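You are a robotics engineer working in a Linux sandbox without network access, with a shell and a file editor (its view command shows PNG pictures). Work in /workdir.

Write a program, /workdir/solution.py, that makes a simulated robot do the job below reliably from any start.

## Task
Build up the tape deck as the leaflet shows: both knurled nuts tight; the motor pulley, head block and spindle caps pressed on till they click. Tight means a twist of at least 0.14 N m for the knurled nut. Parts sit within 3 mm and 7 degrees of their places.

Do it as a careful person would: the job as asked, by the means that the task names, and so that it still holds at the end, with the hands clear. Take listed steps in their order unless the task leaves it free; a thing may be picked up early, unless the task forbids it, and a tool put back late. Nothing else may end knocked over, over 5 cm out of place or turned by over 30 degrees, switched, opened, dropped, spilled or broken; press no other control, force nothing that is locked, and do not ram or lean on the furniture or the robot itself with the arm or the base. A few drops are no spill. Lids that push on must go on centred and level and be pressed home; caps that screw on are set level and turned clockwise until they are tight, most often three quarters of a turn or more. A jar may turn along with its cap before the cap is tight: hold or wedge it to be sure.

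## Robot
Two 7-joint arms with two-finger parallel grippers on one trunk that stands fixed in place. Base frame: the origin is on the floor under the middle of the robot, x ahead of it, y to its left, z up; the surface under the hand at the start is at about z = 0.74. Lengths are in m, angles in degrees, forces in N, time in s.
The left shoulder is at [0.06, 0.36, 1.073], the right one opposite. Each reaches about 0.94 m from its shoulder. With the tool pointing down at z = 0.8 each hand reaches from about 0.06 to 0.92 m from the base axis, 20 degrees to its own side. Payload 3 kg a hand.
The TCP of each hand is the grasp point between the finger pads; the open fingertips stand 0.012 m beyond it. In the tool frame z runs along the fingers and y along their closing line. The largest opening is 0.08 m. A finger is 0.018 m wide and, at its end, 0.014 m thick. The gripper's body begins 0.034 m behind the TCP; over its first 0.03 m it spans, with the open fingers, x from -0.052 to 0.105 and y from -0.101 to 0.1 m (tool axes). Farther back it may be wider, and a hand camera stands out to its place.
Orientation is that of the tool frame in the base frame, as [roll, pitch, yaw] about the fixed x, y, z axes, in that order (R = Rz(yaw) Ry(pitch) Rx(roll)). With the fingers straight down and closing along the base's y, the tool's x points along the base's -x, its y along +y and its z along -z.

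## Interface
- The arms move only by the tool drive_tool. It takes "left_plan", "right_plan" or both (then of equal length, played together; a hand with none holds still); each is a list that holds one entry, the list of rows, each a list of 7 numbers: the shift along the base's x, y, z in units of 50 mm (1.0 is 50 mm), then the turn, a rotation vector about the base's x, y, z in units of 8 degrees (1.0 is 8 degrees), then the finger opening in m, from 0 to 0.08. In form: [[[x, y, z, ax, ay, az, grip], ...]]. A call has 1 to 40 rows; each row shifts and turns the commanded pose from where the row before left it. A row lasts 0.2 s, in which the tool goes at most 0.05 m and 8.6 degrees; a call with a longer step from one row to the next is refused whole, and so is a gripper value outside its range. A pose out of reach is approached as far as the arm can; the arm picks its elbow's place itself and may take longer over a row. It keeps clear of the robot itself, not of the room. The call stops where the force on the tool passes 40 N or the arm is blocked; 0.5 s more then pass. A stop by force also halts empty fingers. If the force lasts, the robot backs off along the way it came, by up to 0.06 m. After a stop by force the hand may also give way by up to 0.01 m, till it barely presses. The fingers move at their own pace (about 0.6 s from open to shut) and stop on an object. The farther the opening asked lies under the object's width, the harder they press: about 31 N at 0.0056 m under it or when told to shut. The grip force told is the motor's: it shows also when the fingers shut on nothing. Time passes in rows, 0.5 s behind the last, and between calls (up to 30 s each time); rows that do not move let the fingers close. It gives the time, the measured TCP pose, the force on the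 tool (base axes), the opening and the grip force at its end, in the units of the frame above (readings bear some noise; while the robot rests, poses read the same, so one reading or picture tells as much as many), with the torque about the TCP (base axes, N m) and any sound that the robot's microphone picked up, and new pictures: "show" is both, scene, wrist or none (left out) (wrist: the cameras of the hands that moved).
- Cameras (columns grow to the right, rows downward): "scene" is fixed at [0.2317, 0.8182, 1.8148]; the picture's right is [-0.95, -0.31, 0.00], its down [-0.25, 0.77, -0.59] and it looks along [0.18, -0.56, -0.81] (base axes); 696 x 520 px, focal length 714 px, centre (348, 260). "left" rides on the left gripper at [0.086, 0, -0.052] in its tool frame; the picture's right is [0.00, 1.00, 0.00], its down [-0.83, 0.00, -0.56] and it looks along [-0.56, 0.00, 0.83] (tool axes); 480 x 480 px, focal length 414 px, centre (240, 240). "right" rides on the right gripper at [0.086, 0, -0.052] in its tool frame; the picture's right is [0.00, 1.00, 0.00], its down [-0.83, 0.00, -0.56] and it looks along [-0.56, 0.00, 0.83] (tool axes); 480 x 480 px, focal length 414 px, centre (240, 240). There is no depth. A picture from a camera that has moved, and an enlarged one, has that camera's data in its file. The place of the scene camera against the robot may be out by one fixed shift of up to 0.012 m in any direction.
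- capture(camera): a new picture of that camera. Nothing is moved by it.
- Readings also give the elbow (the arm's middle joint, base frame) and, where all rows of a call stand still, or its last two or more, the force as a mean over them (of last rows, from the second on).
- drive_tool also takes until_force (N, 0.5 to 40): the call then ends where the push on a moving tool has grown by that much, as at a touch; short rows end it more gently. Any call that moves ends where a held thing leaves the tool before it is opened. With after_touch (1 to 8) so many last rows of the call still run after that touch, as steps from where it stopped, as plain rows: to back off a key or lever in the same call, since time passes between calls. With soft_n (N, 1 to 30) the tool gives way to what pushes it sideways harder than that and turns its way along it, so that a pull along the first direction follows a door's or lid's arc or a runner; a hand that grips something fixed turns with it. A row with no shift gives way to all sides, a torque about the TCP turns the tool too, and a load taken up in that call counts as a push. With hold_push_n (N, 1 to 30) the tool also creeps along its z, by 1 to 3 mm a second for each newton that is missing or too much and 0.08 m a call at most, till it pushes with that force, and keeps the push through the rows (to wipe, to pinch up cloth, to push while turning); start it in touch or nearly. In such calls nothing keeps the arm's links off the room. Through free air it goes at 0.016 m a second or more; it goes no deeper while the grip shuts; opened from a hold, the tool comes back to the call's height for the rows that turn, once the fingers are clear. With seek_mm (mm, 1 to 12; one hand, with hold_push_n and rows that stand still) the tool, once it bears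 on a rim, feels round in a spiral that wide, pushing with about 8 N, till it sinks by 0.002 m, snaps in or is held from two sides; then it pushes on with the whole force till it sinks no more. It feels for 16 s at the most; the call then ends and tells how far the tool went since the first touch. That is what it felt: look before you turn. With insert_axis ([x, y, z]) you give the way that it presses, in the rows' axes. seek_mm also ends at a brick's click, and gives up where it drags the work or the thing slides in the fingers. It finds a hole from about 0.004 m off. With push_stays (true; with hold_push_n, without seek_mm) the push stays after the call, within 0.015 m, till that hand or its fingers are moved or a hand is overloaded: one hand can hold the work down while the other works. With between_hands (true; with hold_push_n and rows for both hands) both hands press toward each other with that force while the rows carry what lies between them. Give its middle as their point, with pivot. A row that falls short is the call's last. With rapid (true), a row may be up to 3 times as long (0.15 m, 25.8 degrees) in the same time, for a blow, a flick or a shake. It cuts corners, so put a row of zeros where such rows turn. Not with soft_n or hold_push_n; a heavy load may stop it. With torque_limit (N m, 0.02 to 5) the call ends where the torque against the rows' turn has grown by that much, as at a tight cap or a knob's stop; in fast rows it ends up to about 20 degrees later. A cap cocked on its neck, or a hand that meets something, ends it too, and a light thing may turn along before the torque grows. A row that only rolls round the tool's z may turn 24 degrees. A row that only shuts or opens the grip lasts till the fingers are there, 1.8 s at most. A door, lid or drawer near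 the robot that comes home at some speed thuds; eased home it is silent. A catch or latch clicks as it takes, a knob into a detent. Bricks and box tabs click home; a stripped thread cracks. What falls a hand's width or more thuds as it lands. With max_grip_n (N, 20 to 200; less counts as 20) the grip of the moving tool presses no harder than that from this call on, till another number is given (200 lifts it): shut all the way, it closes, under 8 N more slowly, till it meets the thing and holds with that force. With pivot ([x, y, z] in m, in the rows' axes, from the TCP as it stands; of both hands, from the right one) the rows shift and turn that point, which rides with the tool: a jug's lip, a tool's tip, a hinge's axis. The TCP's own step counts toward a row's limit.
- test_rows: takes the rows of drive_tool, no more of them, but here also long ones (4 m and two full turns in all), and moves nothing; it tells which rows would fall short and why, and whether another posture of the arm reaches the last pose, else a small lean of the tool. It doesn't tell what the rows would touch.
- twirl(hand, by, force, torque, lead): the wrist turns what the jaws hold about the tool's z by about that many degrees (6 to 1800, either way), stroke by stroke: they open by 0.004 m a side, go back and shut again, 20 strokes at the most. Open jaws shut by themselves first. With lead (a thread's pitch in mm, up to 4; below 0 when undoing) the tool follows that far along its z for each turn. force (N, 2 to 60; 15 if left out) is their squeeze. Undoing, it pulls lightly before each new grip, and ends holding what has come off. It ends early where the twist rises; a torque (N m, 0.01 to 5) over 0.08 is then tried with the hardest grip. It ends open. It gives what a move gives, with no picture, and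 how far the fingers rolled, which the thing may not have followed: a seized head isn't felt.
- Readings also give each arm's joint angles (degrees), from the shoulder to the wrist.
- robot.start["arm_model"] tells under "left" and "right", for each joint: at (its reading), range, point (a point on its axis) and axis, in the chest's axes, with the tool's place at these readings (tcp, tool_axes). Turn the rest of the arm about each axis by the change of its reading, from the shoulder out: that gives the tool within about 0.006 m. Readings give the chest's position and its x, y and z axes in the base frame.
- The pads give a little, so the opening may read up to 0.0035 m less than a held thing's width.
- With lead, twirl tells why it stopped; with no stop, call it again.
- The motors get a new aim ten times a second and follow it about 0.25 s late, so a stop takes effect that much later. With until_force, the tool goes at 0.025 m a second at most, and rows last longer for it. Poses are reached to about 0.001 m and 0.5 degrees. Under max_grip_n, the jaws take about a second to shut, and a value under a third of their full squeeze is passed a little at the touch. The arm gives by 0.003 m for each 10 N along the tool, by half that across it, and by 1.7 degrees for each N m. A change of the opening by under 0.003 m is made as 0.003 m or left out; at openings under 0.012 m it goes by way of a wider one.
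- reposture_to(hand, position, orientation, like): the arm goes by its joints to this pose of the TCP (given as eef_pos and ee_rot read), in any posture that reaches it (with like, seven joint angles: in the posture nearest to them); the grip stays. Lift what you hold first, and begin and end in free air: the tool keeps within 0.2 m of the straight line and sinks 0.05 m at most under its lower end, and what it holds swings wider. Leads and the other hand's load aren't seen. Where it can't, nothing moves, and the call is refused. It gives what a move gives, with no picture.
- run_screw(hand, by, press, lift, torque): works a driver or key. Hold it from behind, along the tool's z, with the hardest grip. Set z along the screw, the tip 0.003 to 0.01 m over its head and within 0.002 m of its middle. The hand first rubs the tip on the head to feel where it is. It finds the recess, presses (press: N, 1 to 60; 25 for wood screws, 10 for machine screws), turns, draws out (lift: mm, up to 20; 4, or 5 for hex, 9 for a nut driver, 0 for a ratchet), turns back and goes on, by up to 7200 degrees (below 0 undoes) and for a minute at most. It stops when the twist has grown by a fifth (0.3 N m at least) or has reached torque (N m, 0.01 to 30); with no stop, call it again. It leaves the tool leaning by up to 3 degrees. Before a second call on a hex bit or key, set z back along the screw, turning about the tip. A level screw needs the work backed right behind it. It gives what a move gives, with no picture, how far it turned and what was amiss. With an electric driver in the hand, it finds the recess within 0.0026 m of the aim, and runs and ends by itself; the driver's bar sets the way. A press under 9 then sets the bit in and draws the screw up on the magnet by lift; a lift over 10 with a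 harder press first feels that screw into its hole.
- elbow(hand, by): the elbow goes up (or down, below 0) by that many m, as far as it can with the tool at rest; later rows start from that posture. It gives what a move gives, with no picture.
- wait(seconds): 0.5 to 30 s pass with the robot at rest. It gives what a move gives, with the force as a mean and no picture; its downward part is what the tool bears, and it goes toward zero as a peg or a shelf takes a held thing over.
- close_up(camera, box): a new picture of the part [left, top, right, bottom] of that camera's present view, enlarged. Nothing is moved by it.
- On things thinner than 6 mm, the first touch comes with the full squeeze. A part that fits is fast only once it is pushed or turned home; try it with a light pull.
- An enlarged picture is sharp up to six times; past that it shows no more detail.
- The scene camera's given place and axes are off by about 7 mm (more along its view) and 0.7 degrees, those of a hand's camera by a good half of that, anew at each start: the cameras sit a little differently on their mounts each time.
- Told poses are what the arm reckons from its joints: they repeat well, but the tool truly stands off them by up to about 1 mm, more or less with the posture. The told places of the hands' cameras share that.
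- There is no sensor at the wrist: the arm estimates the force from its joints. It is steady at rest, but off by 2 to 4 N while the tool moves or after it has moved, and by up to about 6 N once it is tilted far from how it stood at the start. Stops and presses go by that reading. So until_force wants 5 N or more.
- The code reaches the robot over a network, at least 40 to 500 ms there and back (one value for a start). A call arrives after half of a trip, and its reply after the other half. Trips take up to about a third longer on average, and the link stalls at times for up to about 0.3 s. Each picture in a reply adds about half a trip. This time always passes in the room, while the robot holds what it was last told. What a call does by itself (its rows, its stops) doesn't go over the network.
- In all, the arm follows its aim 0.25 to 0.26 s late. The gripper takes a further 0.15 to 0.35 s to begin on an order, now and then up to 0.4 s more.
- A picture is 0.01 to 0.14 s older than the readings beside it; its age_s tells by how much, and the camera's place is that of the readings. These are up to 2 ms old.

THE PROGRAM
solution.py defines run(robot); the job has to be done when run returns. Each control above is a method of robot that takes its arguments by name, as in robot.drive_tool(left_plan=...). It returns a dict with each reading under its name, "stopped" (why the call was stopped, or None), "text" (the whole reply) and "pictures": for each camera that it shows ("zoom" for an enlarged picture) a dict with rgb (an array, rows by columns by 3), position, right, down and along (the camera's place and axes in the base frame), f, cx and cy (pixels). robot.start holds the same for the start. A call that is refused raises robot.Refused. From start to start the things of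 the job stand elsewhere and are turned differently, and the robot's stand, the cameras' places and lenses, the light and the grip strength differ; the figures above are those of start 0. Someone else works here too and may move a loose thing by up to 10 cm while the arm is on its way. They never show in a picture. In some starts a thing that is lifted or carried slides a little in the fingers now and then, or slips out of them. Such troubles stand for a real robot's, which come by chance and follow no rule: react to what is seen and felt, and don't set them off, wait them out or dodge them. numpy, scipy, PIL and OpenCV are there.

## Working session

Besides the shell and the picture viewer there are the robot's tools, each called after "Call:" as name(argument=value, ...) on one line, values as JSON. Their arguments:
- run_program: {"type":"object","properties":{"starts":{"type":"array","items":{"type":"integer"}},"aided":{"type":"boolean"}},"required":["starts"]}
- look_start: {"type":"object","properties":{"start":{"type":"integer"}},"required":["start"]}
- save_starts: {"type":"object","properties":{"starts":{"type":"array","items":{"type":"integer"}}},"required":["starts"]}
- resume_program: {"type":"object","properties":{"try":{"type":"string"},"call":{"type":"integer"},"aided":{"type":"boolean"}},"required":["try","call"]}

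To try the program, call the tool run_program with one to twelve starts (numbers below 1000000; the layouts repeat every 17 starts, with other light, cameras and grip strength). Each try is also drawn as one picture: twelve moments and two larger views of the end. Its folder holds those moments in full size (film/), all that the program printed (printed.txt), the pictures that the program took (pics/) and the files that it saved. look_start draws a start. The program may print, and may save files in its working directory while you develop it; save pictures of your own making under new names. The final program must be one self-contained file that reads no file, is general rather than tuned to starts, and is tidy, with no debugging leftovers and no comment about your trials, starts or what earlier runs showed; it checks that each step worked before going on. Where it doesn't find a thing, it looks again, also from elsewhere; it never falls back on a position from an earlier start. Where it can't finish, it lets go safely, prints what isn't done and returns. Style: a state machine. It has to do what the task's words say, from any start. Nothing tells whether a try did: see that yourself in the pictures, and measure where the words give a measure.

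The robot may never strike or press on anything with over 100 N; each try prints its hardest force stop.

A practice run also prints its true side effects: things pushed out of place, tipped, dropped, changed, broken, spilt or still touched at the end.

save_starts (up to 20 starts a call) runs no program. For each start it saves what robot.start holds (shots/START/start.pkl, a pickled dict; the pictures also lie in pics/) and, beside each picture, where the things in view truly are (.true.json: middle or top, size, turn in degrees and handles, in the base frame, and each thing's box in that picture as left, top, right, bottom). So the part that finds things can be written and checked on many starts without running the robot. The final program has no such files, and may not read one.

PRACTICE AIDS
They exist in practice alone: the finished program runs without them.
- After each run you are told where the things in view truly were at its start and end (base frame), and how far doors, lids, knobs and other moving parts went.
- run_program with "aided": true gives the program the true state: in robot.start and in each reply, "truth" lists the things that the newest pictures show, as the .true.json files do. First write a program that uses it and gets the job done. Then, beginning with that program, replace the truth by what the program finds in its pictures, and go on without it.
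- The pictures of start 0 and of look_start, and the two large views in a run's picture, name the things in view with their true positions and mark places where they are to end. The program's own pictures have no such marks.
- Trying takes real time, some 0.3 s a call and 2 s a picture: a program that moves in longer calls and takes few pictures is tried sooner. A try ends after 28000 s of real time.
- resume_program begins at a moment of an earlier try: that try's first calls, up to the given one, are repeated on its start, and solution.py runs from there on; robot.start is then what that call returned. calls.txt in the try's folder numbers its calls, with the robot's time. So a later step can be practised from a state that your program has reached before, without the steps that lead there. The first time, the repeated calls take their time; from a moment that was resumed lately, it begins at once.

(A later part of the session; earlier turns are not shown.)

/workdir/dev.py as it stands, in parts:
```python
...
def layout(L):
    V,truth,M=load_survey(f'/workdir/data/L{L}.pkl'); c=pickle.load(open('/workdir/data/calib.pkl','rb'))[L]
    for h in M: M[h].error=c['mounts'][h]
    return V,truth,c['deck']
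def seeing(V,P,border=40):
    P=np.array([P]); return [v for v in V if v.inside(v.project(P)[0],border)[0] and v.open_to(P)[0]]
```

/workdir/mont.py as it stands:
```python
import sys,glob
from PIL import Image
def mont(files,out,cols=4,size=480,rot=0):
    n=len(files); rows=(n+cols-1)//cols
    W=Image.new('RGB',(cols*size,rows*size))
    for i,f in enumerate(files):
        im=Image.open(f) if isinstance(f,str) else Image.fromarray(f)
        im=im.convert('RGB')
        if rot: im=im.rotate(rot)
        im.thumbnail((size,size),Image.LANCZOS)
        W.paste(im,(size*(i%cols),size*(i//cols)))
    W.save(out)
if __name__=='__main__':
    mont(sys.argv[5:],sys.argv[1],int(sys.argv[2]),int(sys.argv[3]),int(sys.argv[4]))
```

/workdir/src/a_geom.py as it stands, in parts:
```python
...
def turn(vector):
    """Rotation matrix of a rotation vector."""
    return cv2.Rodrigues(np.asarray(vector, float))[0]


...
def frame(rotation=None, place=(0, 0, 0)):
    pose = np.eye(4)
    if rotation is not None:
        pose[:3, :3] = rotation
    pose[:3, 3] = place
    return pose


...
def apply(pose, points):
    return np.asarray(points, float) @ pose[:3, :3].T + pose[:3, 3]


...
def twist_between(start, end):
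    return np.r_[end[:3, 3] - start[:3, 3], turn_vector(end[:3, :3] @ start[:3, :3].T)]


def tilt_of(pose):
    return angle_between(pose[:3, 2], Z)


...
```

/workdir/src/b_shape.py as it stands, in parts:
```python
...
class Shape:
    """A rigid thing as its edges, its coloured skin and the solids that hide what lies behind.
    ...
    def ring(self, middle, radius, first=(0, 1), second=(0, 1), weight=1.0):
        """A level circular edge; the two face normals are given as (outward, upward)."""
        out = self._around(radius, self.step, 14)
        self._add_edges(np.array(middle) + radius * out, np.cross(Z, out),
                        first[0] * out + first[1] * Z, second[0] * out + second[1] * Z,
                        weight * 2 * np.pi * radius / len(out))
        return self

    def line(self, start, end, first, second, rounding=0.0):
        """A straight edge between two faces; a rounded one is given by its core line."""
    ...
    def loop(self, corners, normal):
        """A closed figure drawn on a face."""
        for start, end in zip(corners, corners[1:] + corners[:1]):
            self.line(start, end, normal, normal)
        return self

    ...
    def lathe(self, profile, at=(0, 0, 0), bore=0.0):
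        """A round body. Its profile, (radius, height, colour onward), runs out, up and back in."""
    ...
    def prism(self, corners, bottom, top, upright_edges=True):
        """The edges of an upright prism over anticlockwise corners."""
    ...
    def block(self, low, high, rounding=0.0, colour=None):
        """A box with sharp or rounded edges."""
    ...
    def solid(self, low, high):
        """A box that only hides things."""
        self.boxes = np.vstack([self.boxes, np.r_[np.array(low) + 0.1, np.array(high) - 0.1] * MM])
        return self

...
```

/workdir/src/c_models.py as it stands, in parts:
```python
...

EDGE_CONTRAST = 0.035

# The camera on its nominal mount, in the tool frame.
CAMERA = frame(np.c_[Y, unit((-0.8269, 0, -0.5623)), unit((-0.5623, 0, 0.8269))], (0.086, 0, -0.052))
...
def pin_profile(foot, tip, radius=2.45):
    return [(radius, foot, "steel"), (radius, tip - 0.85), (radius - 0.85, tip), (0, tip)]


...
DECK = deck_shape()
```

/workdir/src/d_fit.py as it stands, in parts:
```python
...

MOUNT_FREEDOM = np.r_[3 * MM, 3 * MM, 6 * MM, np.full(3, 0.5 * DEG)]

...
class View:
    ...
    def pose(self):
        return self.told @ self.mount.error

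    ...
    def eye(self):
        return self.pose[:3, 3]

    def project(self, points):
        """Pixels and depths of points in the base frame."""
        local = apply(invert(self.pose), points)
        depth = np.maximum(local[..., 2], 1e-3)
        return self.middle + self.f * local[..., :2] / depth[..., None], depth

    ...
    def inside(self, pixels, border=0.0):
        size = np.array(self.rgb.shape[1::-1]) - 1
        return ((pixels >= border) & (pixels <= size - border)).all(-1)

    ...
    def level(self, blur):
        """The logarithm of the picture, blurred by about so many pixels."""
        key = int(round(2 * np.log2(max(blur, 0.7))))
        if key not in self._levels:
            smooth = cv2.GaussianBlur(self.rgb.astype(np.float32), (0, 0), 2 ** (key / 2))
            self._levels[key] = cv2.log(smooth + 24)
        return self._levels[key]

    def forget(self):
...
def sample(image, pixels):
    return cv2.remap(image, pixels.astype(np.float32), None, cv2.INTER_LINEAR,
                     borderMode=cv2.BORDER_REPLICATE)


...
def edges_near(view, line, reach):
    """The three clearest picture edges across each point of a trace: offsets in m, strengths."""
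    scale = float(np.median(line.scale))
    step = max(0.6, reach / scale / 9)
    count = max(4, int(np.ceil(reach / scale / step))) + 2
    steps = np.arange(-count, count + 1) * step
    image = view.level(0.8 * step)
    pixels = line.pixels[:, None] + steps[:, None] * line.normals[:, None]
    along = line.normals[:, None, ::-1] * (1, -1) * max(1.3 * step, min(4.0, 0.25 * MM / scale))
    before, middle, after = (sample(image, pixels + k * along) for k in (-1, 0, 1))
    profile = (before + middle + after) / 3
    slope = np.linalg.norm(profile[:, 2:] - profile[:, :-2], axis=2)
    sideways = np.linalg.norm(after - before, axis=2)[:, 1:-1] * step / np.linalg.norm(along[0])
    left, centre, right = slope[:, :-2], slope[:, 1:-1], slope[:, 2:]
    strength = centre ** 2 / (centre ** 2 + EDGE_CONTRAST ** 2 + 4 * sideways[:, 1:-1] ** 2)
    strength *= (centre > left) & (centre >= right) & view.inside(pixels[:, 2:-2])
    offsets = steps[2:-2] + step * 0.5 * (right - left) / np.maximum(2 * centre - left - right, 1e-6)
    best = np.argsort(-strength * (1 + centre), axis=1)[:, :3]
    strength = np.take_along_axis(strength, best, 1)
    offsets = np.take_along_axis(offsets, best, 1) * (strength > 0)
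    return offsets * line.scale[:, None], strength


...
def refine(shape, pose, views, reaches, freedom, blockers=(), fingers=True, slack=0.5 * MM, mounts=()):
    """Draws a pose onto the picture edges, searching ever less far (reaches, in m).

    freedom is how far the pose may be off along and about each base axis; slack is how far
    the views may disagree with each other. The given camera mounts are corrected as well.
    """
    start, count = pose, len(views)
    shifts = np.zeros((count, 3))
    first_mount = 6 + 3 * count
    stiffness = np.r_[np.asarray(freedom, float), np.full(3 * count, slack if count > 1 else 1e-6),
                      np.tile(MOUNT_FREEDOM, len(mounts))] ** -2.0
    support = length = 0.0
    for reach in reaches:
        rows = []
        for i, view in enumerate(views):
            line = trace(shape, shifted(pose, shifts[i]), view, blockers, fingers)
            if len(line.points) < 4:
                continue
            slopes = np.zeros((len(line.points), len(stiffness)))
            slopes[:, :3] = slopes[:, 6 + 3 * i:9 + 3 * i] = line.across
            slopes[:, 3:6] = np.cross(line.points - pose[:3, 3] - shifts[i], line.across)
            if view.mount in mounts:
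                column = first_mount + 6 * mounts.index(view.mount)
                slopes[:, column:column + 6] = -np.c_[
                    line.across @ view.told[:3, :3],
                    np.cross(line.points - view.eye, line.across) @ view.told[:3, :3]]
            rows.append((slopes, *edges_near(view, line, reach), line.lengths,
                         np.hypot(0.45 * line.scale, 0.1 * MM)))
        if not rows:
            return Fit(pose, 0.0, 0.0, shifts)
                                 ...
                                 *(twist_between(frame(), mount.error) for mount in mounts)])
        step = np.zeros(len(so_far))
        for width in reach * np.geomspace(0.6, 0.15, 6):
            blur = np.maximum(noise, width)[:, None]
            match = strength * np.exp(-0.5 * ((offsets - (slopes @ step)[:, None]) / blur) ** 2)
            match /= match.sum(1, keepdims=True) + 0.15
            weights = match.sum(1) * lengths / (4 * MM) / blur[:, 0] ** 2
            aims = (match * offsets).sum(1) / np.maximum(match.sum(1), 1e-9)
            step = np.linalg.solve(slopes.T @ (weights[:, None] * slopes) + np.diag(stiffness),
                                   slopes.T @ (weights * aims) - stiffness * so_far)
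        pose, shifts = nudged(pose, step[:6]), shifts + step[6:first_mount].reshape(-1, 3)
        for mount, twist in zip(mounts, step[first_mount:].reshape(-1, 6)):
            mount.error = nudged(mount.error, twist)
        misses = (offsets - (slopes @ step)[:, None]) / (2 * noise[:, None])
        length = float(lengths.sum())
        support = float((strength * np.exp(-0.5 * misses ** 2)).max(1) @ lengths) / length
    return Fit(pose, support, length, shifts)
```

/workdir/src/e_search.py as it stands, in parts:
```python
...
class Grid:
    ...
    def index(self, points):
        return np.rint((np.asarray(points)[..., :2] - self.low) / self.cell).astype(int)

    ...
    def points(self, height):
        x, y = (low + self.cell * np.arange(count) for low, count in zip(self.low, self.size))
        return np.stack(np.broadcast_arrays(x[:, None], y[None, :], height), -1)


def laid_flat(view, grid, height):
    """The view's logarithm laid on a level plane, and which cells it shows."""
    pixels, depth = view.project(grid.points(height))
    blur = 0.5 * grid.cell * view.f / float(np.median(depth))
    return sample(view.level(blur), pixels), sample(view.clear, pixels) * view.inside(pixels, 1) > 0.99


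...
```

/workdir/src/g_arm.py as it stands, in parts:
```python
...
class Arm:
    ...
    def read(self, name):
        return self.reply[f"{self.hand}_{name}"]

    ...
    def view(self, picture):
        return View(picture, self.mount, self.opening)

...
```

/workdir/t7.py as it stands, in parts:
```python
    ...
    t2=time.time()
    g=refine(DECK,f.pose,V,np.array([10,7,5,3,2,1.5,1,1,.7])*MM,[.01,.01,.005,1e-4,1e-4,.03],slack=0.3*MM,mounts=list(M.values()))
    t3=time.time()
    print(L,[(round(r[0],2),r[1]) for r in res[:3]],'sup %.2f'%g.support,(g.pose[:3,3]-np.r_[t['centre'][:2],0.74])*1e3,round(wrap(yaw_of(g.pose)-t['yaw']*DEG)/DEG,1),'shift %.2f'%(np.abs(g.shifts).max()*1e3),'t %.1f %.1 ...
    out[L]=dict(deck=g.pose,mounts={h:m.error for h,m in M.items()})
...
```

View /workdir/v/a.png

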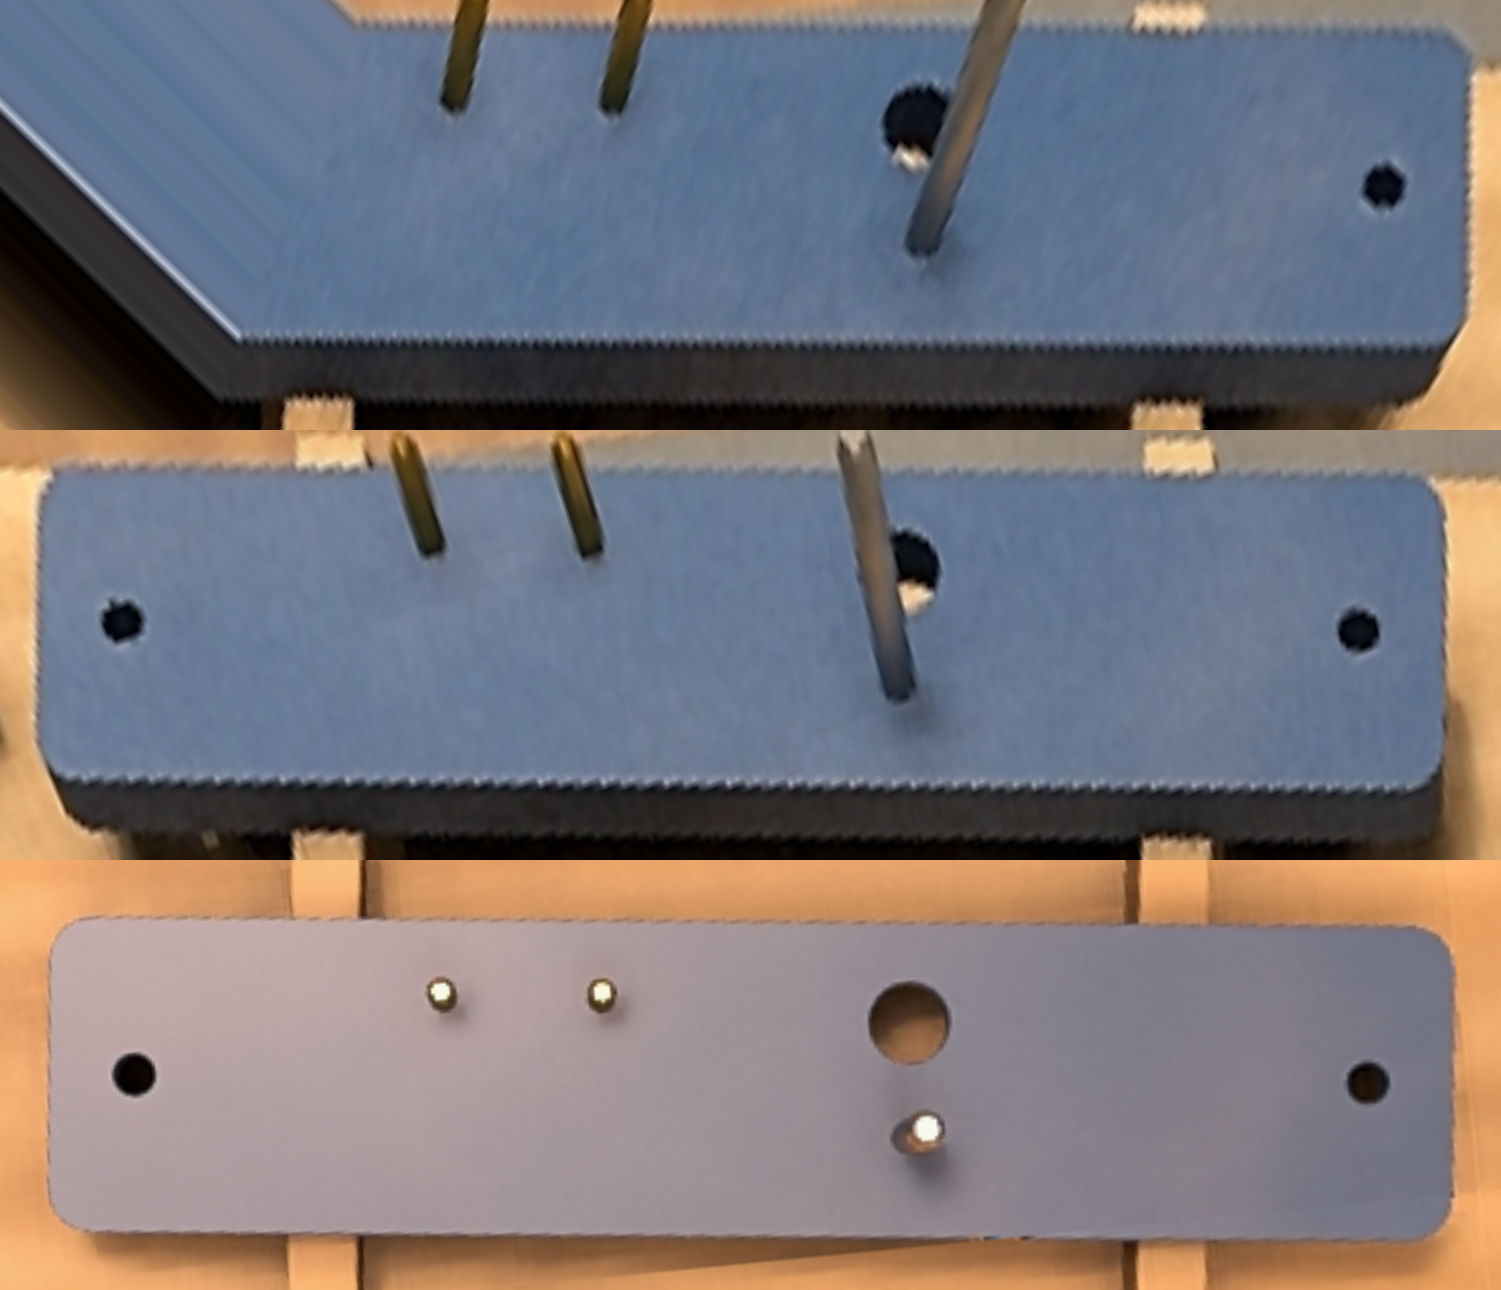

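View /workdir/v/b.png

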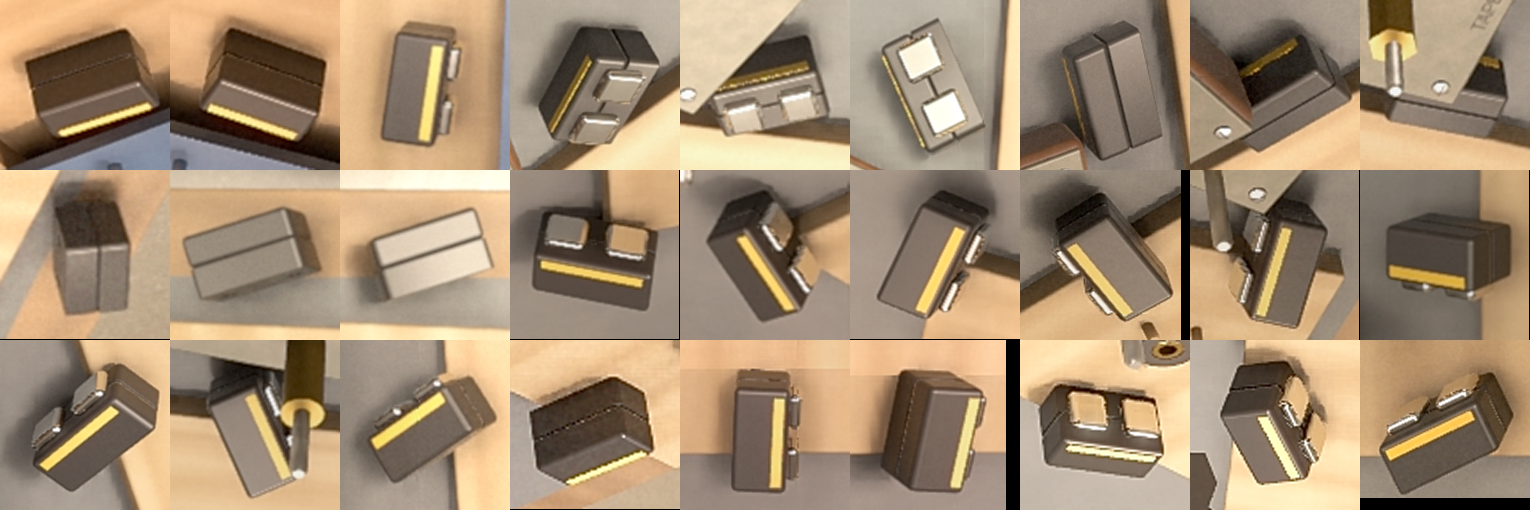

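```bash
cd /workdir; cat > dims.py <<'E'
from dev import *
def bore(p,z,up):
    return []
def flywheel(p):
    g=p.get
    return Shape(1.5).lathe([(2.8,0.9),(3.7,0,'brass'),(g('r')-g('c'),0),(g('r'),g('c'),'brass'),(g('r'),g('h')-g('c')),(g('r')-g('c'),g('h'),'brass'),(g('r2'),g('h'),'brass'),(g('r3'),g('h'),'brass'),(g('rc'),g('h'),'steel'),(g('rc'),g('zg'),'steel'),(g('rc'),g('H')-g('c2')),(g('rc')-g('c2'),g('H'),'steel'),(0,g('H'))])
def idler(p):
    g=p.get
    return Shape(1.2).lathe([(2.8,0.9),(3.7,0,'steel'),(g('ri'),0,'black'),(g('r')-g('c'),0),(g('r'),g('c'),'black'),(g('r'),g('h')-g('c')),(g('r')-g('c'),g('h'),'black'),(g('ri'),g('h'),'steel'),(g('rh'),g('h'),'steel'),(g('rh'),g('H')-g('c2')),(g('rh')-g('c2'),g('H'),'steel'),(g('b'),g('H'))],bore=2.8)
def reel(p):
    g=p.get
    return Shape(1.5).lathe([(2.8,0.9),(3.7,0,'white'),(g('r')-g('c'),0),(g('r'),g('c'),'white'),(g('r'),g('h')-g('c')),(g('r')-g('c'),g('h')),(g('rf'),g('h')+0.5,'green'),(g('ri'),g('h')+0.5,'white'),(g('rh'),g('h'),'white'),(g('rh'),g('H')-g('c2')),(g('rh')-g('c2'),g('H'),'white'),(g('b'),g('H'))],bore=2.8)
def guide(p):
    g=p.get
    return Shape(0.8).lathe([(2.8,0.9),(g('b0'),0,'white'),(g('r'),0,'white'),(g('r'),g('z1')),(g('rw'),g('z2'),'white'),(g('rw'),g('z3')),(g('r'),g('z4'),'white'),(g('r'),g('H'),'white'),(g('b'),g('H'))],bore=2.8)
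def cap(p):
    g=p.get
    return Shape(0.8).lathe([(2.6,0.9),(g('b0'),0,'red'),(g('r'),0,'red'),(g('r'),g('zg'),'red'),(g('r'),g('z1'),'red'),(g('rt'),g('H'),'red'),(0,g('H'))])
def pinch(p):
    g=p.get
    return Shape(0.9).lathe([(2.8,0.9),(3.7,0),(g('rb'),0,'black'),(g('r')-g('c'),0),(g('r'),g('c'),'black'),(g('r'),g('H')-g('c')),(g('r')-g('c'),g('H'),'black'),(g('rb'),g('H'),'brass'),(g('b'),g('H'))],bore=2.8)
def pulley(p):
    g=p.get
    return Shape(0.8).lathe([(2.6,0.9),(g('b0'),0,'brass'),(g('r')-g('c'),0),(g('r'),g('c'),'brass'),(g('r'),g('z1')),(g('r2'),g('z2'),'brass'),(g('r2'),g('H')-g('c2')),(g('r2')-g('c2'),g('H'),'brass'),(0,g('H'))])
def nut(p):
    g=p.get
    return Shape(0.8).lathe([(2.6,0.9),(g('b0'),0,'steel'),(g('rc'),0,'steel'),(g('rc'),g('z1'),'steel'),(g('r')-g('c'),g('z1')),(g('r'),g('z1')+g('c'),'steel'),(g('r'),g('H')-g('c2')),(g('r')-g('c2'),g('H'),'steel'),(g('b'),g('H'))],bore=2.5)
def head(p):
    g=p.get; a,yf,yb,H=g('a'),g('yf'),g('yb'),g('H')
    S=Shape(1.2).block((-a,yf,0),(a,yb,H),g('ro'),'black')
    z=g('zg')
    for st,en,n in (((-a+1,yb,z),(a-1,yb,z),Y),((a,yf+1,z),(a,yb-1,z),X),((-a,yf+1,z),(-a,yb-1,z),-X)): S.line(st,en,n,n)
    for s in (-1,1):
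        S.block((s*g('hx')-g('hw'),g('hy'),g('hz0')),(s*g('hx')+g('hw'),yf+1,g('hz1')),0.8,'steel')
        S.ring((s*g('px'),0,0),g('pr'),(0,-1),(0,-1))
    S.loop([(-g('sx'),g('sy0'),H),(g('sx'),g('sy0'),H),(g('sx'),g('sy1'),H),(-g('sx'),g('sy1'),H)],Z)
    return S
def plate(p):
    g=p.get; a,b,c,h=g('a'),g('b'),g('c'),g('h')
    corners=[(sx*(a-c)+c*np.cos(t),sy*(b-c)+c*np.sin(t)) for k,(sx,sy) in enumerate(((1,1),(-1,1),(-1,-1),(1,-1))) for t in (k+np.linspace(0,1,4))*np.pi/2]
    S=Shape(2.0).prism(corners,0,h,False).solid((-a+1,-b+.3,0),(a-1,b-.3,h))
    for s in (-1,1): S.ring((s*g('sx'),0,h),g('sr'))
    S.ring((g('cx'),g('cy'),h),g('cr'))
    S.lathe(pin_profile(0,g('ph'),g('pr')),(g('px'),g('py'),h))
    for x in (g('h1'),g('h2')): S.lathe(pin_profile(0,g('hh'),g('hr')),(x,g('hy'),h))
    return S
P={'brass flywheel':(flywheel,dict(r=27.5,c=0.6,h=14,r2=21.5,r3=11.5,rc=5,zg=28,H=46,c2=0.8)),
'idler wheel':(idler,dict(ri=11.5,r=17,c=1,h=9,rh=7,H=20,c2=.6,b=2.9)),
'reel table':(reel,dict(r=24.5,c=0.6,h=12.5,rf=22.5,ri=11,rh=7,H=26,c2=.6,b=2.9)),
'guide roller':(guide,dict(b0=3.7,r=7.5,z1=4.5,z2=5.5,rw=6.5,z3=12.5,z4=13.5,H=18,b=2.9)),
'spindle cap':(cap,dict(b0=3.5,r=7.5,zg=9.3,z1=13.3,rt=4.2,H=16)),
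'pinch roller':(pinch,dict(rb=4.7,r=10,c=1,H=18,b=2.9)),
'motor pulley':(pulley,dict(b0=3.5,r=8,c=0.7,z1=13.3,z2=14.3,r2=6.2,c2=1,H=24)),
'knurled nut':(nut,dict(b0=3.3,rc=5,z1=5,r=9,c=0.7,c2=0.7,H=14,b=2.5)),
'head block':(head,dict(a=18,yf=-9,yb=9,H=21,ro=1.2,zg=10.2,hx=9,hw=5.5,hy=-13,hz0=4.5,hz1=16.5,px=11,pr=2.6,sx=15.5,sy0=-7.5,sy1=-3.5)),
'head plate':(plate,dict(a=98,b=22,c=5,h=4,sx=86,sr=3,cx=22,cy=8,cr=5.7,px=22,py=-8,ph=22,pr=2.45,h1=-43,h2=-21,hy=11,hh=10,hr=2))}
E
cat > t10.py <<'E'
from dims import *
SH={k:b(p) for k,(b,p) in P.items()}
labels={}
for L in range(17):
    V,truth,deck=layout(L); out=[]
    for t in truth:
        if t['name'] not in SH: continue
        S=SH[t['name']]; vs=seeing(V,t['centre'],30); vs.sort(key=lambda v:(v.tag!='survey',np.linalg.norm(v.eye-t['centre']))); vs=vs[:4]
        c=np.array([0,-0.002 if t['name']=='head block' else 0,t['size'][2]/2]); tl=t['tilt']*DEG; best=None
        Rs=[]
        if t['name'] in('head block','head plate'):
            Rs=[turn(Z*(t['yaw']*DEG))@turn(tl*np.array([np.cos(a),np.sin(a),0])) for a in (np.arange(0,360,30)*DEG if tl>0.05 else [0])]
        else: Rs=[turn(tl*np.array([np.cos(a),np.sin(a),0])) for a in (np.arange(0,360,20)*DEG if 0.05<tl<3.1 else [0])]
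        for R in Rs:
            T=frame(R,np.array(t['centre'])+[0,0,0.0007]-R@c)
            f=refine(S,T,vs,np.array([3,2,1.2,.8])*MM,[.002]*3+[.1]*3,[(DECK,deck)])
            if best is None or f.support>best.support: best=f
        out.append(dict(name=t['name'],pose=best.pose,support=best.support,truth=t))
        err=(apply(best.pose,c)-t['centre'])*1e3
        if best.support<0.5 or np.abs(err).max()>2.5 or abs(tilt_of(best.pose)-tl)>6*DEG: print(L,t['name'],len(vs),'%.2f'%best.support,err,round(tilt_of(best.pose)/DEG),t['tilt'])
    labels[L]=out
pickle.dump(labels,open('data/labels.pkl','wb'))
import collections
s=collections.defaultdict(list)
for L in labels:
    for o in labels[L]: s[o['name']].append(o['support'])
for k,v in s.items(): print(k,len(v),np.percentile(v,[0,25,50,100]))
E
time python t10.py
```

```text
0 brass flywheel 3 0.74 [ 0.19 -0.55  3.91] 0 0
0 idler wheel 3 0.74 [ 0.08 -0.1   3.71] 1 0
0 reel table 3 0.72 [-0.83 -0.39  3.15] 1 0
0 reel table 4 0.74 [-1.74 -0.83  4.66] 1 0
0 knurled nut 3 0.50 [-0.27 -0.34  0.85] 5 0
1 brass flywheel 3 0.74 [0.81 1.16 4.21] 1 0
1 idler wheel 3 0.75 [0.15 0.64 3.63] 1 0
1 reel table 4 0.73 [-1.63  0.    5.15] 1 0
1 reel table 4 0.74 [-1.05  0.56  4.84] 1 0
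1 guide roller 3 0.57 [-0.69  0.59  3.01] 91 90
2 brass flywheel 4 0.78 [-0.1   0.87  6.61] 0 0
2 idler wheel 4 0.81 [-0.6   0.95  4.85] 1 0
2 reel table 4 0.74 [-1.92  1.7   3.92] 1 0
2 guide roller 4 0.59 [-1.4   1.05  2.63] 2 0
2 reel table 4 0.72 [-2.05  1.09  2.97] 2 0
2 knurled nut 3 0.57 [-0.47  1.14  1.18] 172 180
2 knurled nut 4 0.52 [-0.82  0.29  2.  ] 171 180
3 brass flywheel 4 0.76 [-0.22  0.01  6.12] 0 0
3 idler wheel 3 0.76 [-0.74  0.36  3.58] 1 0
3 reel table 4 0.74 [-1.54 -0.64  6.25] 1 0
3 guide roller 4 0.60 [-1.18 -0.2   4.83] 90 90
3 reel table 4 0.71 [-1.69  0.62  3.33] 2 0
3 knurled nut 4 0.58 [-0.04 -0.51  2.65] 5 0
4 brass flywheel 2 0.56 [1.83 1.94 4.82] 18 20
4 idler wheel 3 0.55 [2.12 0.65 4.8 ] 1 0
4 reel table 4 0.65 [ 1.52 -0.24  7.97] 1 0
4 guide roller 4 0.38 [1.05 0.15 1.51] 1 0
4 reel table 4 0.69 [ 0.76 -0.32  6.81] 2 0
4 guide roller 4 0.40 [ 0.44 -0.16  3.7 ] 91 90
4 motor pulley 4 0.51 [1.97 0.67 2.8 ] 85 87
4 spindle cap 3 0.39 [0.51 0.46 3.85] 139 139
4 spindle cap 3 0.49 [ 2.13 -0.8  -0.2 ] 2 0
4 knurled nut 4 0.62 [0.86 0.36 4.99] 3 0
4 knurled nut 4 0.51 [-0.61 -0.25  3.04] 179 180
5 brass flywheel 3 0.75 [0.59 0.64 2.99] 0 0
5 reel table 4 0.77 [ 0.08 -0.06  5.72] 0 0
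5 reel table 4 0.78 [-0.51  0.6   5.74] 1 0
6 brass flywheel 4 0.76 [ 0.52 -0.11  4.1 ] 1 0
6 idler wheel 4 0.83 [0.06 0.26 5.86] 0 0
6 reel table 3 0.73 [-0.14  1.    3.11] 2 0
6 reel table 4 0.75 [-0.95 -0.1   4.89] 1 0
7 brass flywheel 3 0.75 [-0.76  2.63  4.67] 20 20
7 idler wheel 3 0.71 [-0.76  2.03  3.23] 2 0
7 reel table 4 0.70 [-1.2   1.44  4.68] 1 0
7 reel table 4 0.71 [-2.37  1.15  4.38] 1 0
8 brass flywheel 4 0.76 [-1.87  0.01  3.69] 1 0
8 idler wheel 3 0.75 [-0.31 -0.38  3.74] 34 35
8 reel table 4 0.77 [-1.73 -0.2   6.12] 0 0
8 reel table 4 0.74 [-1.11  0.49  3.51] 1 0
8 knurled nut 2 0.65 [ 0.96 -0.86  1.54] 7 0
9 brass flywheel 2 0.74 [-0.02  0.3   5.34] 0 0
9 reel table 4 0.73 [-0.3  -0.01  3.32] 1 0
9 reel table 4 0.74 [-1.93  0.32  4.58] 1 0
10 brass flywheel 3 0.74 [0.53 1.3  3.02] 0 0
11 brass flywheel 3 0.69 [0.75 1.17 4.15] 19 20
11 idler wheel 3 0.73 [-0.07  1.01  3.66] 2 0
11 reel table 2 0.67 [-0.67  0.99  2.84] 3 0
11 reel table 4 0.71 [-0.91  1.1   4.04] 1 0
12 brass flywheel 4 0.73 [-0.04  1.61  4.91] 19 20
12 reel table 4 0.75 [-1.29  2.65  4.07] 1 0
12 reel table 4 0.74 [-1.67  2.46  2.73] 2 0
12 knurled nut 4 0.59 [0.51 0.   1.22] 7 0
13 brass flywheel 4 0.76 [-2.74  0.2   5.45] 0 0
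13 idler wheel 4 0.74 [-2.03  0.74  2.68] 2 0
13 reel table 2 0.74 [-1.37 -0.64  6.42] 0 0
13 reel table 4 0.75 [-3.62 -0.13  4.8 ] 1 0
13 motor pulley 3 0.49 [-0.83 -0.17 -0.46] 86 87
14 brass flywheel 3 0.74 [0.9  0.53 2.91] 0 0
14 reel table 4 0.75 [-0.3  -0.73  5.35] 0 0
14 reel table 2 0.72 [0.07 1.29 2.67] 2 0
14 knurled nut 3 0.56 [-0.63  0.52 -1.13] 7 0
15 brass flywheel 4 0.75 [0.21 1.33 5.89] 0 0
15 idler wheel 4 0.78 [0.31 2.05 6.66] 1 0
15 reel table 4 0.72 [-1.67  2.89  4.38] 1 0
15 guide roller 4 0.52 [-1.07  0.89  3.  ] 1 0
15 reel table 4 0.73 [-1.57  2.47  3.41] 1 0
15 guide roller 3 0.55 [-1.16  2.64  2.94] 4 0
15 pinch roller 4 0.66 [-0.6  -0.68  2.58] 91 90
15 knurled nut 4 0.58 [-0.11 -0.41  3.05] 2 0
16 brass flywheel 3 0.76 [0.63 1.65 4.95] 0 0
16 idler wheel 2 0.72 [-0.    1.82  2.87] 31 33
16 reel table 4 0.74 [-1.14  2.27  4.53] 1 0
16 reel table 2 0.72 [-0.45  1.73  4.36] 22 23
16 guide roller 3 0.49 [-0.3   1.62  4.04] 90 90
16 spindle cap 3 0.50 [-0.19 -0.57  0.92] 90 89
16 knurled nut 3 0.55 [-0.37  0.56  0.1 ] 6 0
16 knurled nut 4 0.57 [-0.23  0.05  2.58] 3 0
brass flywheel 17 [0.56 0.74 0.75 0.78]
idler wheel 17 [0.55 0.72 0.74 0.83]
reel table 34 [0.65 0.72 0.73 0.78]
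guide roller 34 [0.38 0.53 0.57 0.63]
head plate 17 [0.57 0.75 0.79 0.81]
pinch roller 17 [0.63 0.7  0.72 0.75]
motor pulley 17 [0.49 0.54 0.59 0.71]
spindle cap 34 [0.39 0.61 0.67 0.78]
head block 17 [0.62 0.7  0.72 0.77]
knurled nut 34 [0.5  0.55 0.57 0.65]
real	0m30.713s
user	0m30.541s
sys	0m0.312s
```

```bash
cd /workdir; python - <<'E'
s=open('src/d_fit.py').read()
s=s.replace('''        """The logarithm of the picture, blurred by about so many pixels."""
        key = int(round(2 * np.log2(max(blur, 0.7))))
        if key not in self._levels:
            smooth = cv2.GaussianBlur(self.rgb.astype(np.float32), (0, 0), 2 ** (key / 2))
            self._levels[key] = cv2.log(smooth + 24)
        return self._levels[key]
''','''        """The picture, blurred by about so many pixels."""
        key = int(round(2 * np.log2(max(blur, 0.7))))
        if key not in self._levels:
            self._levels[key] = cv2.GaussianBlur(self.rgb, (0, 0), 2 ** (key / 2))
        return self._levels[key]
''')
s=s.replace('''                     borderMode=cv2.BORDER_REPLICATE)
''','''                     borderMode=cv2.BORDER_REPLICATE).astype(np.float32)
''')
old=s[s.index("    profile = (before + middle + after) / 3"):s.index("    best = np.argsort(-strength")]
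new='''    profile = (before + middle + after) / 3
    rise, brightness = profile[:, 2:] - profile[:, :-2], profile[:, 2:-2] + BLACK_LEVEL
    slope = np.linalg.norm(rise, axis=2)
    left, centre, right = slope[:, :-2], slope[:, 1:-1], slope[:, 2:]
    contrast = np.linalg.norm(rise[:, 1:-1] / brightness, axis=2)
    sideways = np.linalg.norm((after - before)[:, 2:-2] / brightness, axis=2) * step / np.linalg.norm(along[0])
    strength = contrast ** 2 / (contrast ** 2 + EDGE_CONTRAST ** 2 + 4 * sideways ** 2)
    strength *= (centre > left) & (centre >= right) & view.inside(pixels[:, 2:-2])
    offsets = steps[2:-2] + step * 0.5 * (right - left) / np.maximum(2 * centre - left - right, 1e-6)
'''
s=s.replace(old,new).replace("np.argsort(-strength * (1 + centre), axis=1)","np.argsort(-strength * (1 + contrast), axis=1)")
old=s[s.index("    stiffness = np.r_[np.asarray(freedom"):s.index("    support = length = 0.0")]
new='''    stiffness = np.diag(np.r_[np.asarray(freedom, float), np.full(3 * count, slack),
                              np.tile(MOUNT_FREEDOM, len(mounts))] ** -2.0)
'''
s=s.replace(old,new)
s=s.replace('''            if view.mount in mounts:''','''            sight = line.points.mean(0) - view.eye
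            size_doubt = sight * (0.15 * line.scale[0] + 0.03 * MM) / np.linalg.norm(line.points.std(0))
            stiffness[6 + 3 * i:9 + 3 * i, 6 + 3 * i:9 + 3 * i] = np.linalg.inv(
                slack ** 2 * np.eye(3) + np.outer(size_doubt, size_doubt))
            if view.mount in mounts:''')
s=s.replace("+ np.diag(stiffness),","+ stiffness,").replace("- stiffness * so_far)","- stiffness @ so_far)")
s=s.replace("MOUNT_FREEDOM = np.r_","EDGE_CONTRAST = 0.035\nBLACK_LEVEL = 24\nMOUNT_FREEDOM = np.r_")
open('src/d_fit.py','w').write(s)
s=open('src/c_models.py').read()
s=s.replace("EDGE_CONTRAST = 0.035\n\n","")
open('src/c_models.py','w').write(s)
s=open('src/e_search.py').read()
s=s.replace('''    return sample(view.level(blur), pixels), sample(view.clear, pixels) * view.inside(pixels, 1) > 0.99''','''    return (np.log(sample(view.level(blur), pixels) + BLACK_LEVEL),
            sample(view.clear, pixels) * view.inside(pixels, 1) > 0.99)''')
open('src/e_search.py','w').write(s)
s=open('t7.py').read()
s=s.replace("g=refine(DECK,f.pose,V,np.array([10,7,5,3,2,1.5,1,1,.7])*MM,[.01,.01,.005,1e-4,1e-4,.03]","f.pose[2,3]=0.7407; g=refine(DECK,f.pose,V,np.array([10,7,5,3,2,1.5,1,1,.7])*MM,[.01,.01,.0007,1e-4,1e-4,.03]")
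s=s.replace(",[ (twist_between(frame(),m.error)*[1e3,1e3,1e3,1/DEG,1/DEG,1/DEG]).round(1).tolist() for m in M.values()])",")").replace("[(round(r[0],2),r[1]) for r in res[:3]],","")
open('t7.py','w').write(s)
E
python t7.py
```

```text
0 sup 0.72 [-0.62  0.09  0.61] -0.0 shift 2.31 t 0.6 1.1 0.9
1 sup 0.74 [-0.28  0.07  0.77] 0.1 shift 1.46 t 0.5 1.1 0.8
2 sup 0.78 [0.33 0.64 0.82] -0.2 shift 0.81 t 0.6 1.1 0.9
3 sup 0.74 [-0.63 -1.84  1.08] -0.2 shift 0.96 t 0.6 1.2 1.0
4 sup 0.67 [ 0.11 -0.83  3.32] -0.6 shift 1.96 t 0.6 1.1 0.8
5 sup 0.75 [1.66 0.73 0.55] -0.5 shift 0.81 t 0.6 1.1 0.9
6 sup 0.79 [-0.59 -0.2   0.35] 0.2 shift 1.12 t 0.6 1.1 0.8
7 sup 0.76 [-1.72  0.22  0.88] -0.1 shift 0.73 t 0.5 1.1 0.8
8 sup 0.78 [-0.08  0.09  0.85] 0.0 shift 0.85 t 0.6 1.1 0.9
9 sup 0.74 [-0.43  0.06  0.64] 0.0 shift 0.75 t 0.6 1.1 1.1
10 sup 0.73 [ 0.48 -0.1  -0.08] 0.1 shift 1.03 t 0.6 1.3 0.8
11 sup 0.72 [-0.85  0.07  0.61] 0.1 shift 0.85 t 0.6 1.3 1.0
12 sup 0.74 [ 0.46 -0.11  0.4 ] -0.2 shift 0.73 t 0.7 1.3 1.2
13 sup 0.76 [-1.83 -0.67  0.57] -0.1 shift 0.71 t 0.7 1.2 1.2
14 sup 0.74 [-0.97  0.15  0.04] 0.3 shift 1.30 t 0.7 1.5 1.1
15 sup 0.73 [-0.24 -0.57  1.08] 0.2 shift 1.85 t 0.7 1.6 1.2
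16 sup 0.75 [-1.23  0.14  1.17] -0.2 shift 0.93 t 0.7 1.6 1.0
```

```bash
cd /workdir; cat > t11.py <<'E'
from dev import *
for L in (4,15):
    V,truth,deck=layout(L)
    for v in V:
        f=refine(DECK,deck,[v],np.array([4,3,2,1,1,.7])*MM,[.01]*3+[.02]*3,slack=1e-5)
        if f.length>0.3: print(L,v.hand,v.tag,'len %.2f sup %.2f'%(f.length,f.support),twist_between(deck,f.pose)*[1e3,1e3,1e3,1/DEG,1/DEG,1/DEG], 'f',v.f, v.middle,'aim-tool',twist_between(v.e['aim'],v.tool)*[1e3,1e3,1e3,1/DEG,1/DEG,1/DEG])
E
python t11.py
```

```text
4 right survey len 0.51 sup 0.68 [2.09 0.26 0.29 0.14 0.45 0.12] f 828.6 [479.5 479.5] aim-tool [ 0.18 -0.03  0.91  0.01  0.17 -0.12]
4 right survey len 0.65 sup 0.63 [ 2.99  2.54 -4.77  0.89  0.    0.11] f 828.6 [479.5 479.5] aim-tool [-0.6  -0.97  1.2  -0.02 -0.   -0.32]
4 right calib len 1.57 sup 0.65 [ 1.82 -0.86  0.04 -0.13  0.1  -0.08] f 828.6 [479.5 479.5] aim-tool [ 0.32 -0.1   0.7   0.04  0.13 -0.27]
4 right calib len 1.58 sup 0.69 [ 0.5   0.32 -0.05  0.2  -0.02 -0.01] f 828.6 [479.5 479.5] aim-tool [ 0.15 -0.03 -0.17  0.24  0.3   0.11]
4 right calib len 1.57 sup 0.71 [-0.12 -0.16  0.42 -0.13  0.19  0.12] f 828.6 [479.5 479.5] aim-tool [ 0.88 -0.25 -0.06  0.13  0.29  0.04]
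4 left survey len 0.86 sup 0.74 [-0.38  0.82  0.13  0.57  0.57  0.04] f 828.6 [479.5 479.5] aim-tool [-0.6   1.59  0.72  0.04  0.15 -0.14]
4 left survey len 1.25 sup 0.76 [ 1.13 -0.42 -0.23 -0.02  0.1   0.  ] f 828.6 [479.5 479.5] aim-tool [0.84 0.7  0.43 0.18 0.23 0.03]
4 left calib len 1.57 sup 0.72 [-0.24  0.04 -0.07 -0.11  0.17 -0.13] f 828.6 [479.5 479.5] aim-tool [ 0.54  1.74  0.45 -0.13  0.26  0.01]
4 left calib len 1.54 sup 0.77 [ 0.05 -0.07 -0.85  0.09 -0.01  0.01] f 828.6 [479.5 479.5] aim-tool [ 1.04  1.25  0.41 -0.19  0.11  0.02]
15 right survey len 1.17 sup 0.79 [ 0.73  1.72  0.35  0.34 -0.09  0.05] f 828.6 [479.5 479.5] aim-tool [-0.34  0.28  0.61  0.01  0.33  0.06]
15 right survey len 0.55 sup 0.82 [ 0.37  1.28 -0.16  0.3  -0.04 -0.06] f 828.6 [479.5 479.5] aim-tool [-0.23  0.12  0.69  0.18  0.02 -0.23]
15 right calib len 1.56 sup 0.74 [-0.62  0.62 -1.06  0.25  0.17 -0.03] f 828.6 [479.5 479.5] aim-tool [-1.42  0.16  0.17  0.23  0.06  0.19]
15 right calib len 1.55 sup 0.75 [ 1.29 -0.58 -0.29  0.25  0.02 -0.08] f 828.6 [479.5 479.5] aim-tool [-1.19 -0.22 -0.4   0.    0.15  0.13]
15 right calib len 1.57 sup 0.77 [ 1.02  0.31 -0.09  0.05 -0.07  0.03] f 828.6 [479.5 479.5] aim-tool [-0.78 -0.22  0.12 -0.18 -0.09 -0.07]
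15 left survey len 1.39 sup 0.71 [-0.36  0.22 -0.09  0.21 -0.15  0.04] f 828.6 [479.5 479.5] aim-tool [-1.76 -0.88  0.26  0.12  0.12 -0.2 ]
15 left survey len 0.81 sup 0.78 [-0.12 -0.42  0.1  -0.03  0.01  0.01] f 828.6 [479.5 479.5] aim-tool [-1.35 -0.33  0.37 -0.17 -0.09 -0.09]
15 left calib len 1.59 sup 0.71 [-0.15 -2.15 -0.34 -0.21  0.07 -0.03] f 828.6 [479.5 479.5] aim-tool [-0.99 -0.9   0.02  0.05 -0.15  0.05]
15 left calib len 1.59 sup 0.71 [-0.7  -0.58  0.46 -0.02  0.07 -0.03] f 828.6 [479.5 479.5] aim-tool [-1.34  0.44 -0.21  0.24  0.01 -0.17]
15 left calib len 1.55 sup 0.74 [-1.26  0.08  0.09  0.06  0.02 -0.  ] f 828.6 [479.5 479.5] aim-tool [-2.13 -0.91 -0.38  0.16 -0.14 -0.28]
```

```bash
cd /workdir; sed -i 's/slack=0.3\*MM,mounts/slack=0.7*MM,mounts/; s/\[.01,.01,.0007,1e-4/[.01,.01,.0004,1e-4/' t7.py; python t7.py | cut -c1-50 | head -6
cat > t12.py <<'E'
from dev import *
# rectify onto tool plane x=8.8 (face toward the camera)
ys=np.arange(34,66,0.05); zs=np.arange(-14,26,0.05)
ims=[]
for L in (1,6,9):
    V,truth,deck=layout(L)
    for h in HANDS:
        vs=[v for v in V if v.hand==h]
        for s in (1,):
            P=np.stack(np.broadcast_arrays(8.8,s*ys[None,:],zs[::-1,None]),-1)*MM
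            im=np.mean([sample(v.rgb,v.project(apply(v.tool,P))[0]) for v in vs[:1]],0)
            im=(255*(im/255)**0.6).astype(np.uint8)
            for y in range(35,66,5): cv2.line(im,(int((y-34)/0.05),0),(int((y-34)/0.05),12),(255,0,0),2)
            for z in range(-10,26,5): cv2.line(im,(0,int((26-z)/0.05)),(12,int((26-z)/0.05)),(255,0,0) if z else (0,0,255),2)
            ims.append(cv2.resize(im,None,fx=.75,fy=.75,interpolation=cv2.INTER_AREA))
Image.fromarray(np.vstack([np.hstack(ims[:3]),np.hstack(ims[3:])])).save('v/a.png')
E
python t12.py
```

```text
0 sup 0.72 [-0.62  0.14  0.69] 0.1 shift 2.85 t 0.
1 sup 0.74 [-0.33  0.12  0.72] 0.2 shift 1.65 t 0.
2 sup 0.78 [0.36 0.6  0.78] -0.2 shift 0.88 t 0.8 
3 sup 0.74 [-0.67 -1.85  0.79] -0.1 shift 1.11 t 0
4 sup 0.61 [-0.55  0.81  1.28] -0.6 shift 2.79 t 0
5 sup 0.75 [1.63 0.74 0.63] -0.5 shift 0.79 t 0.8 
```

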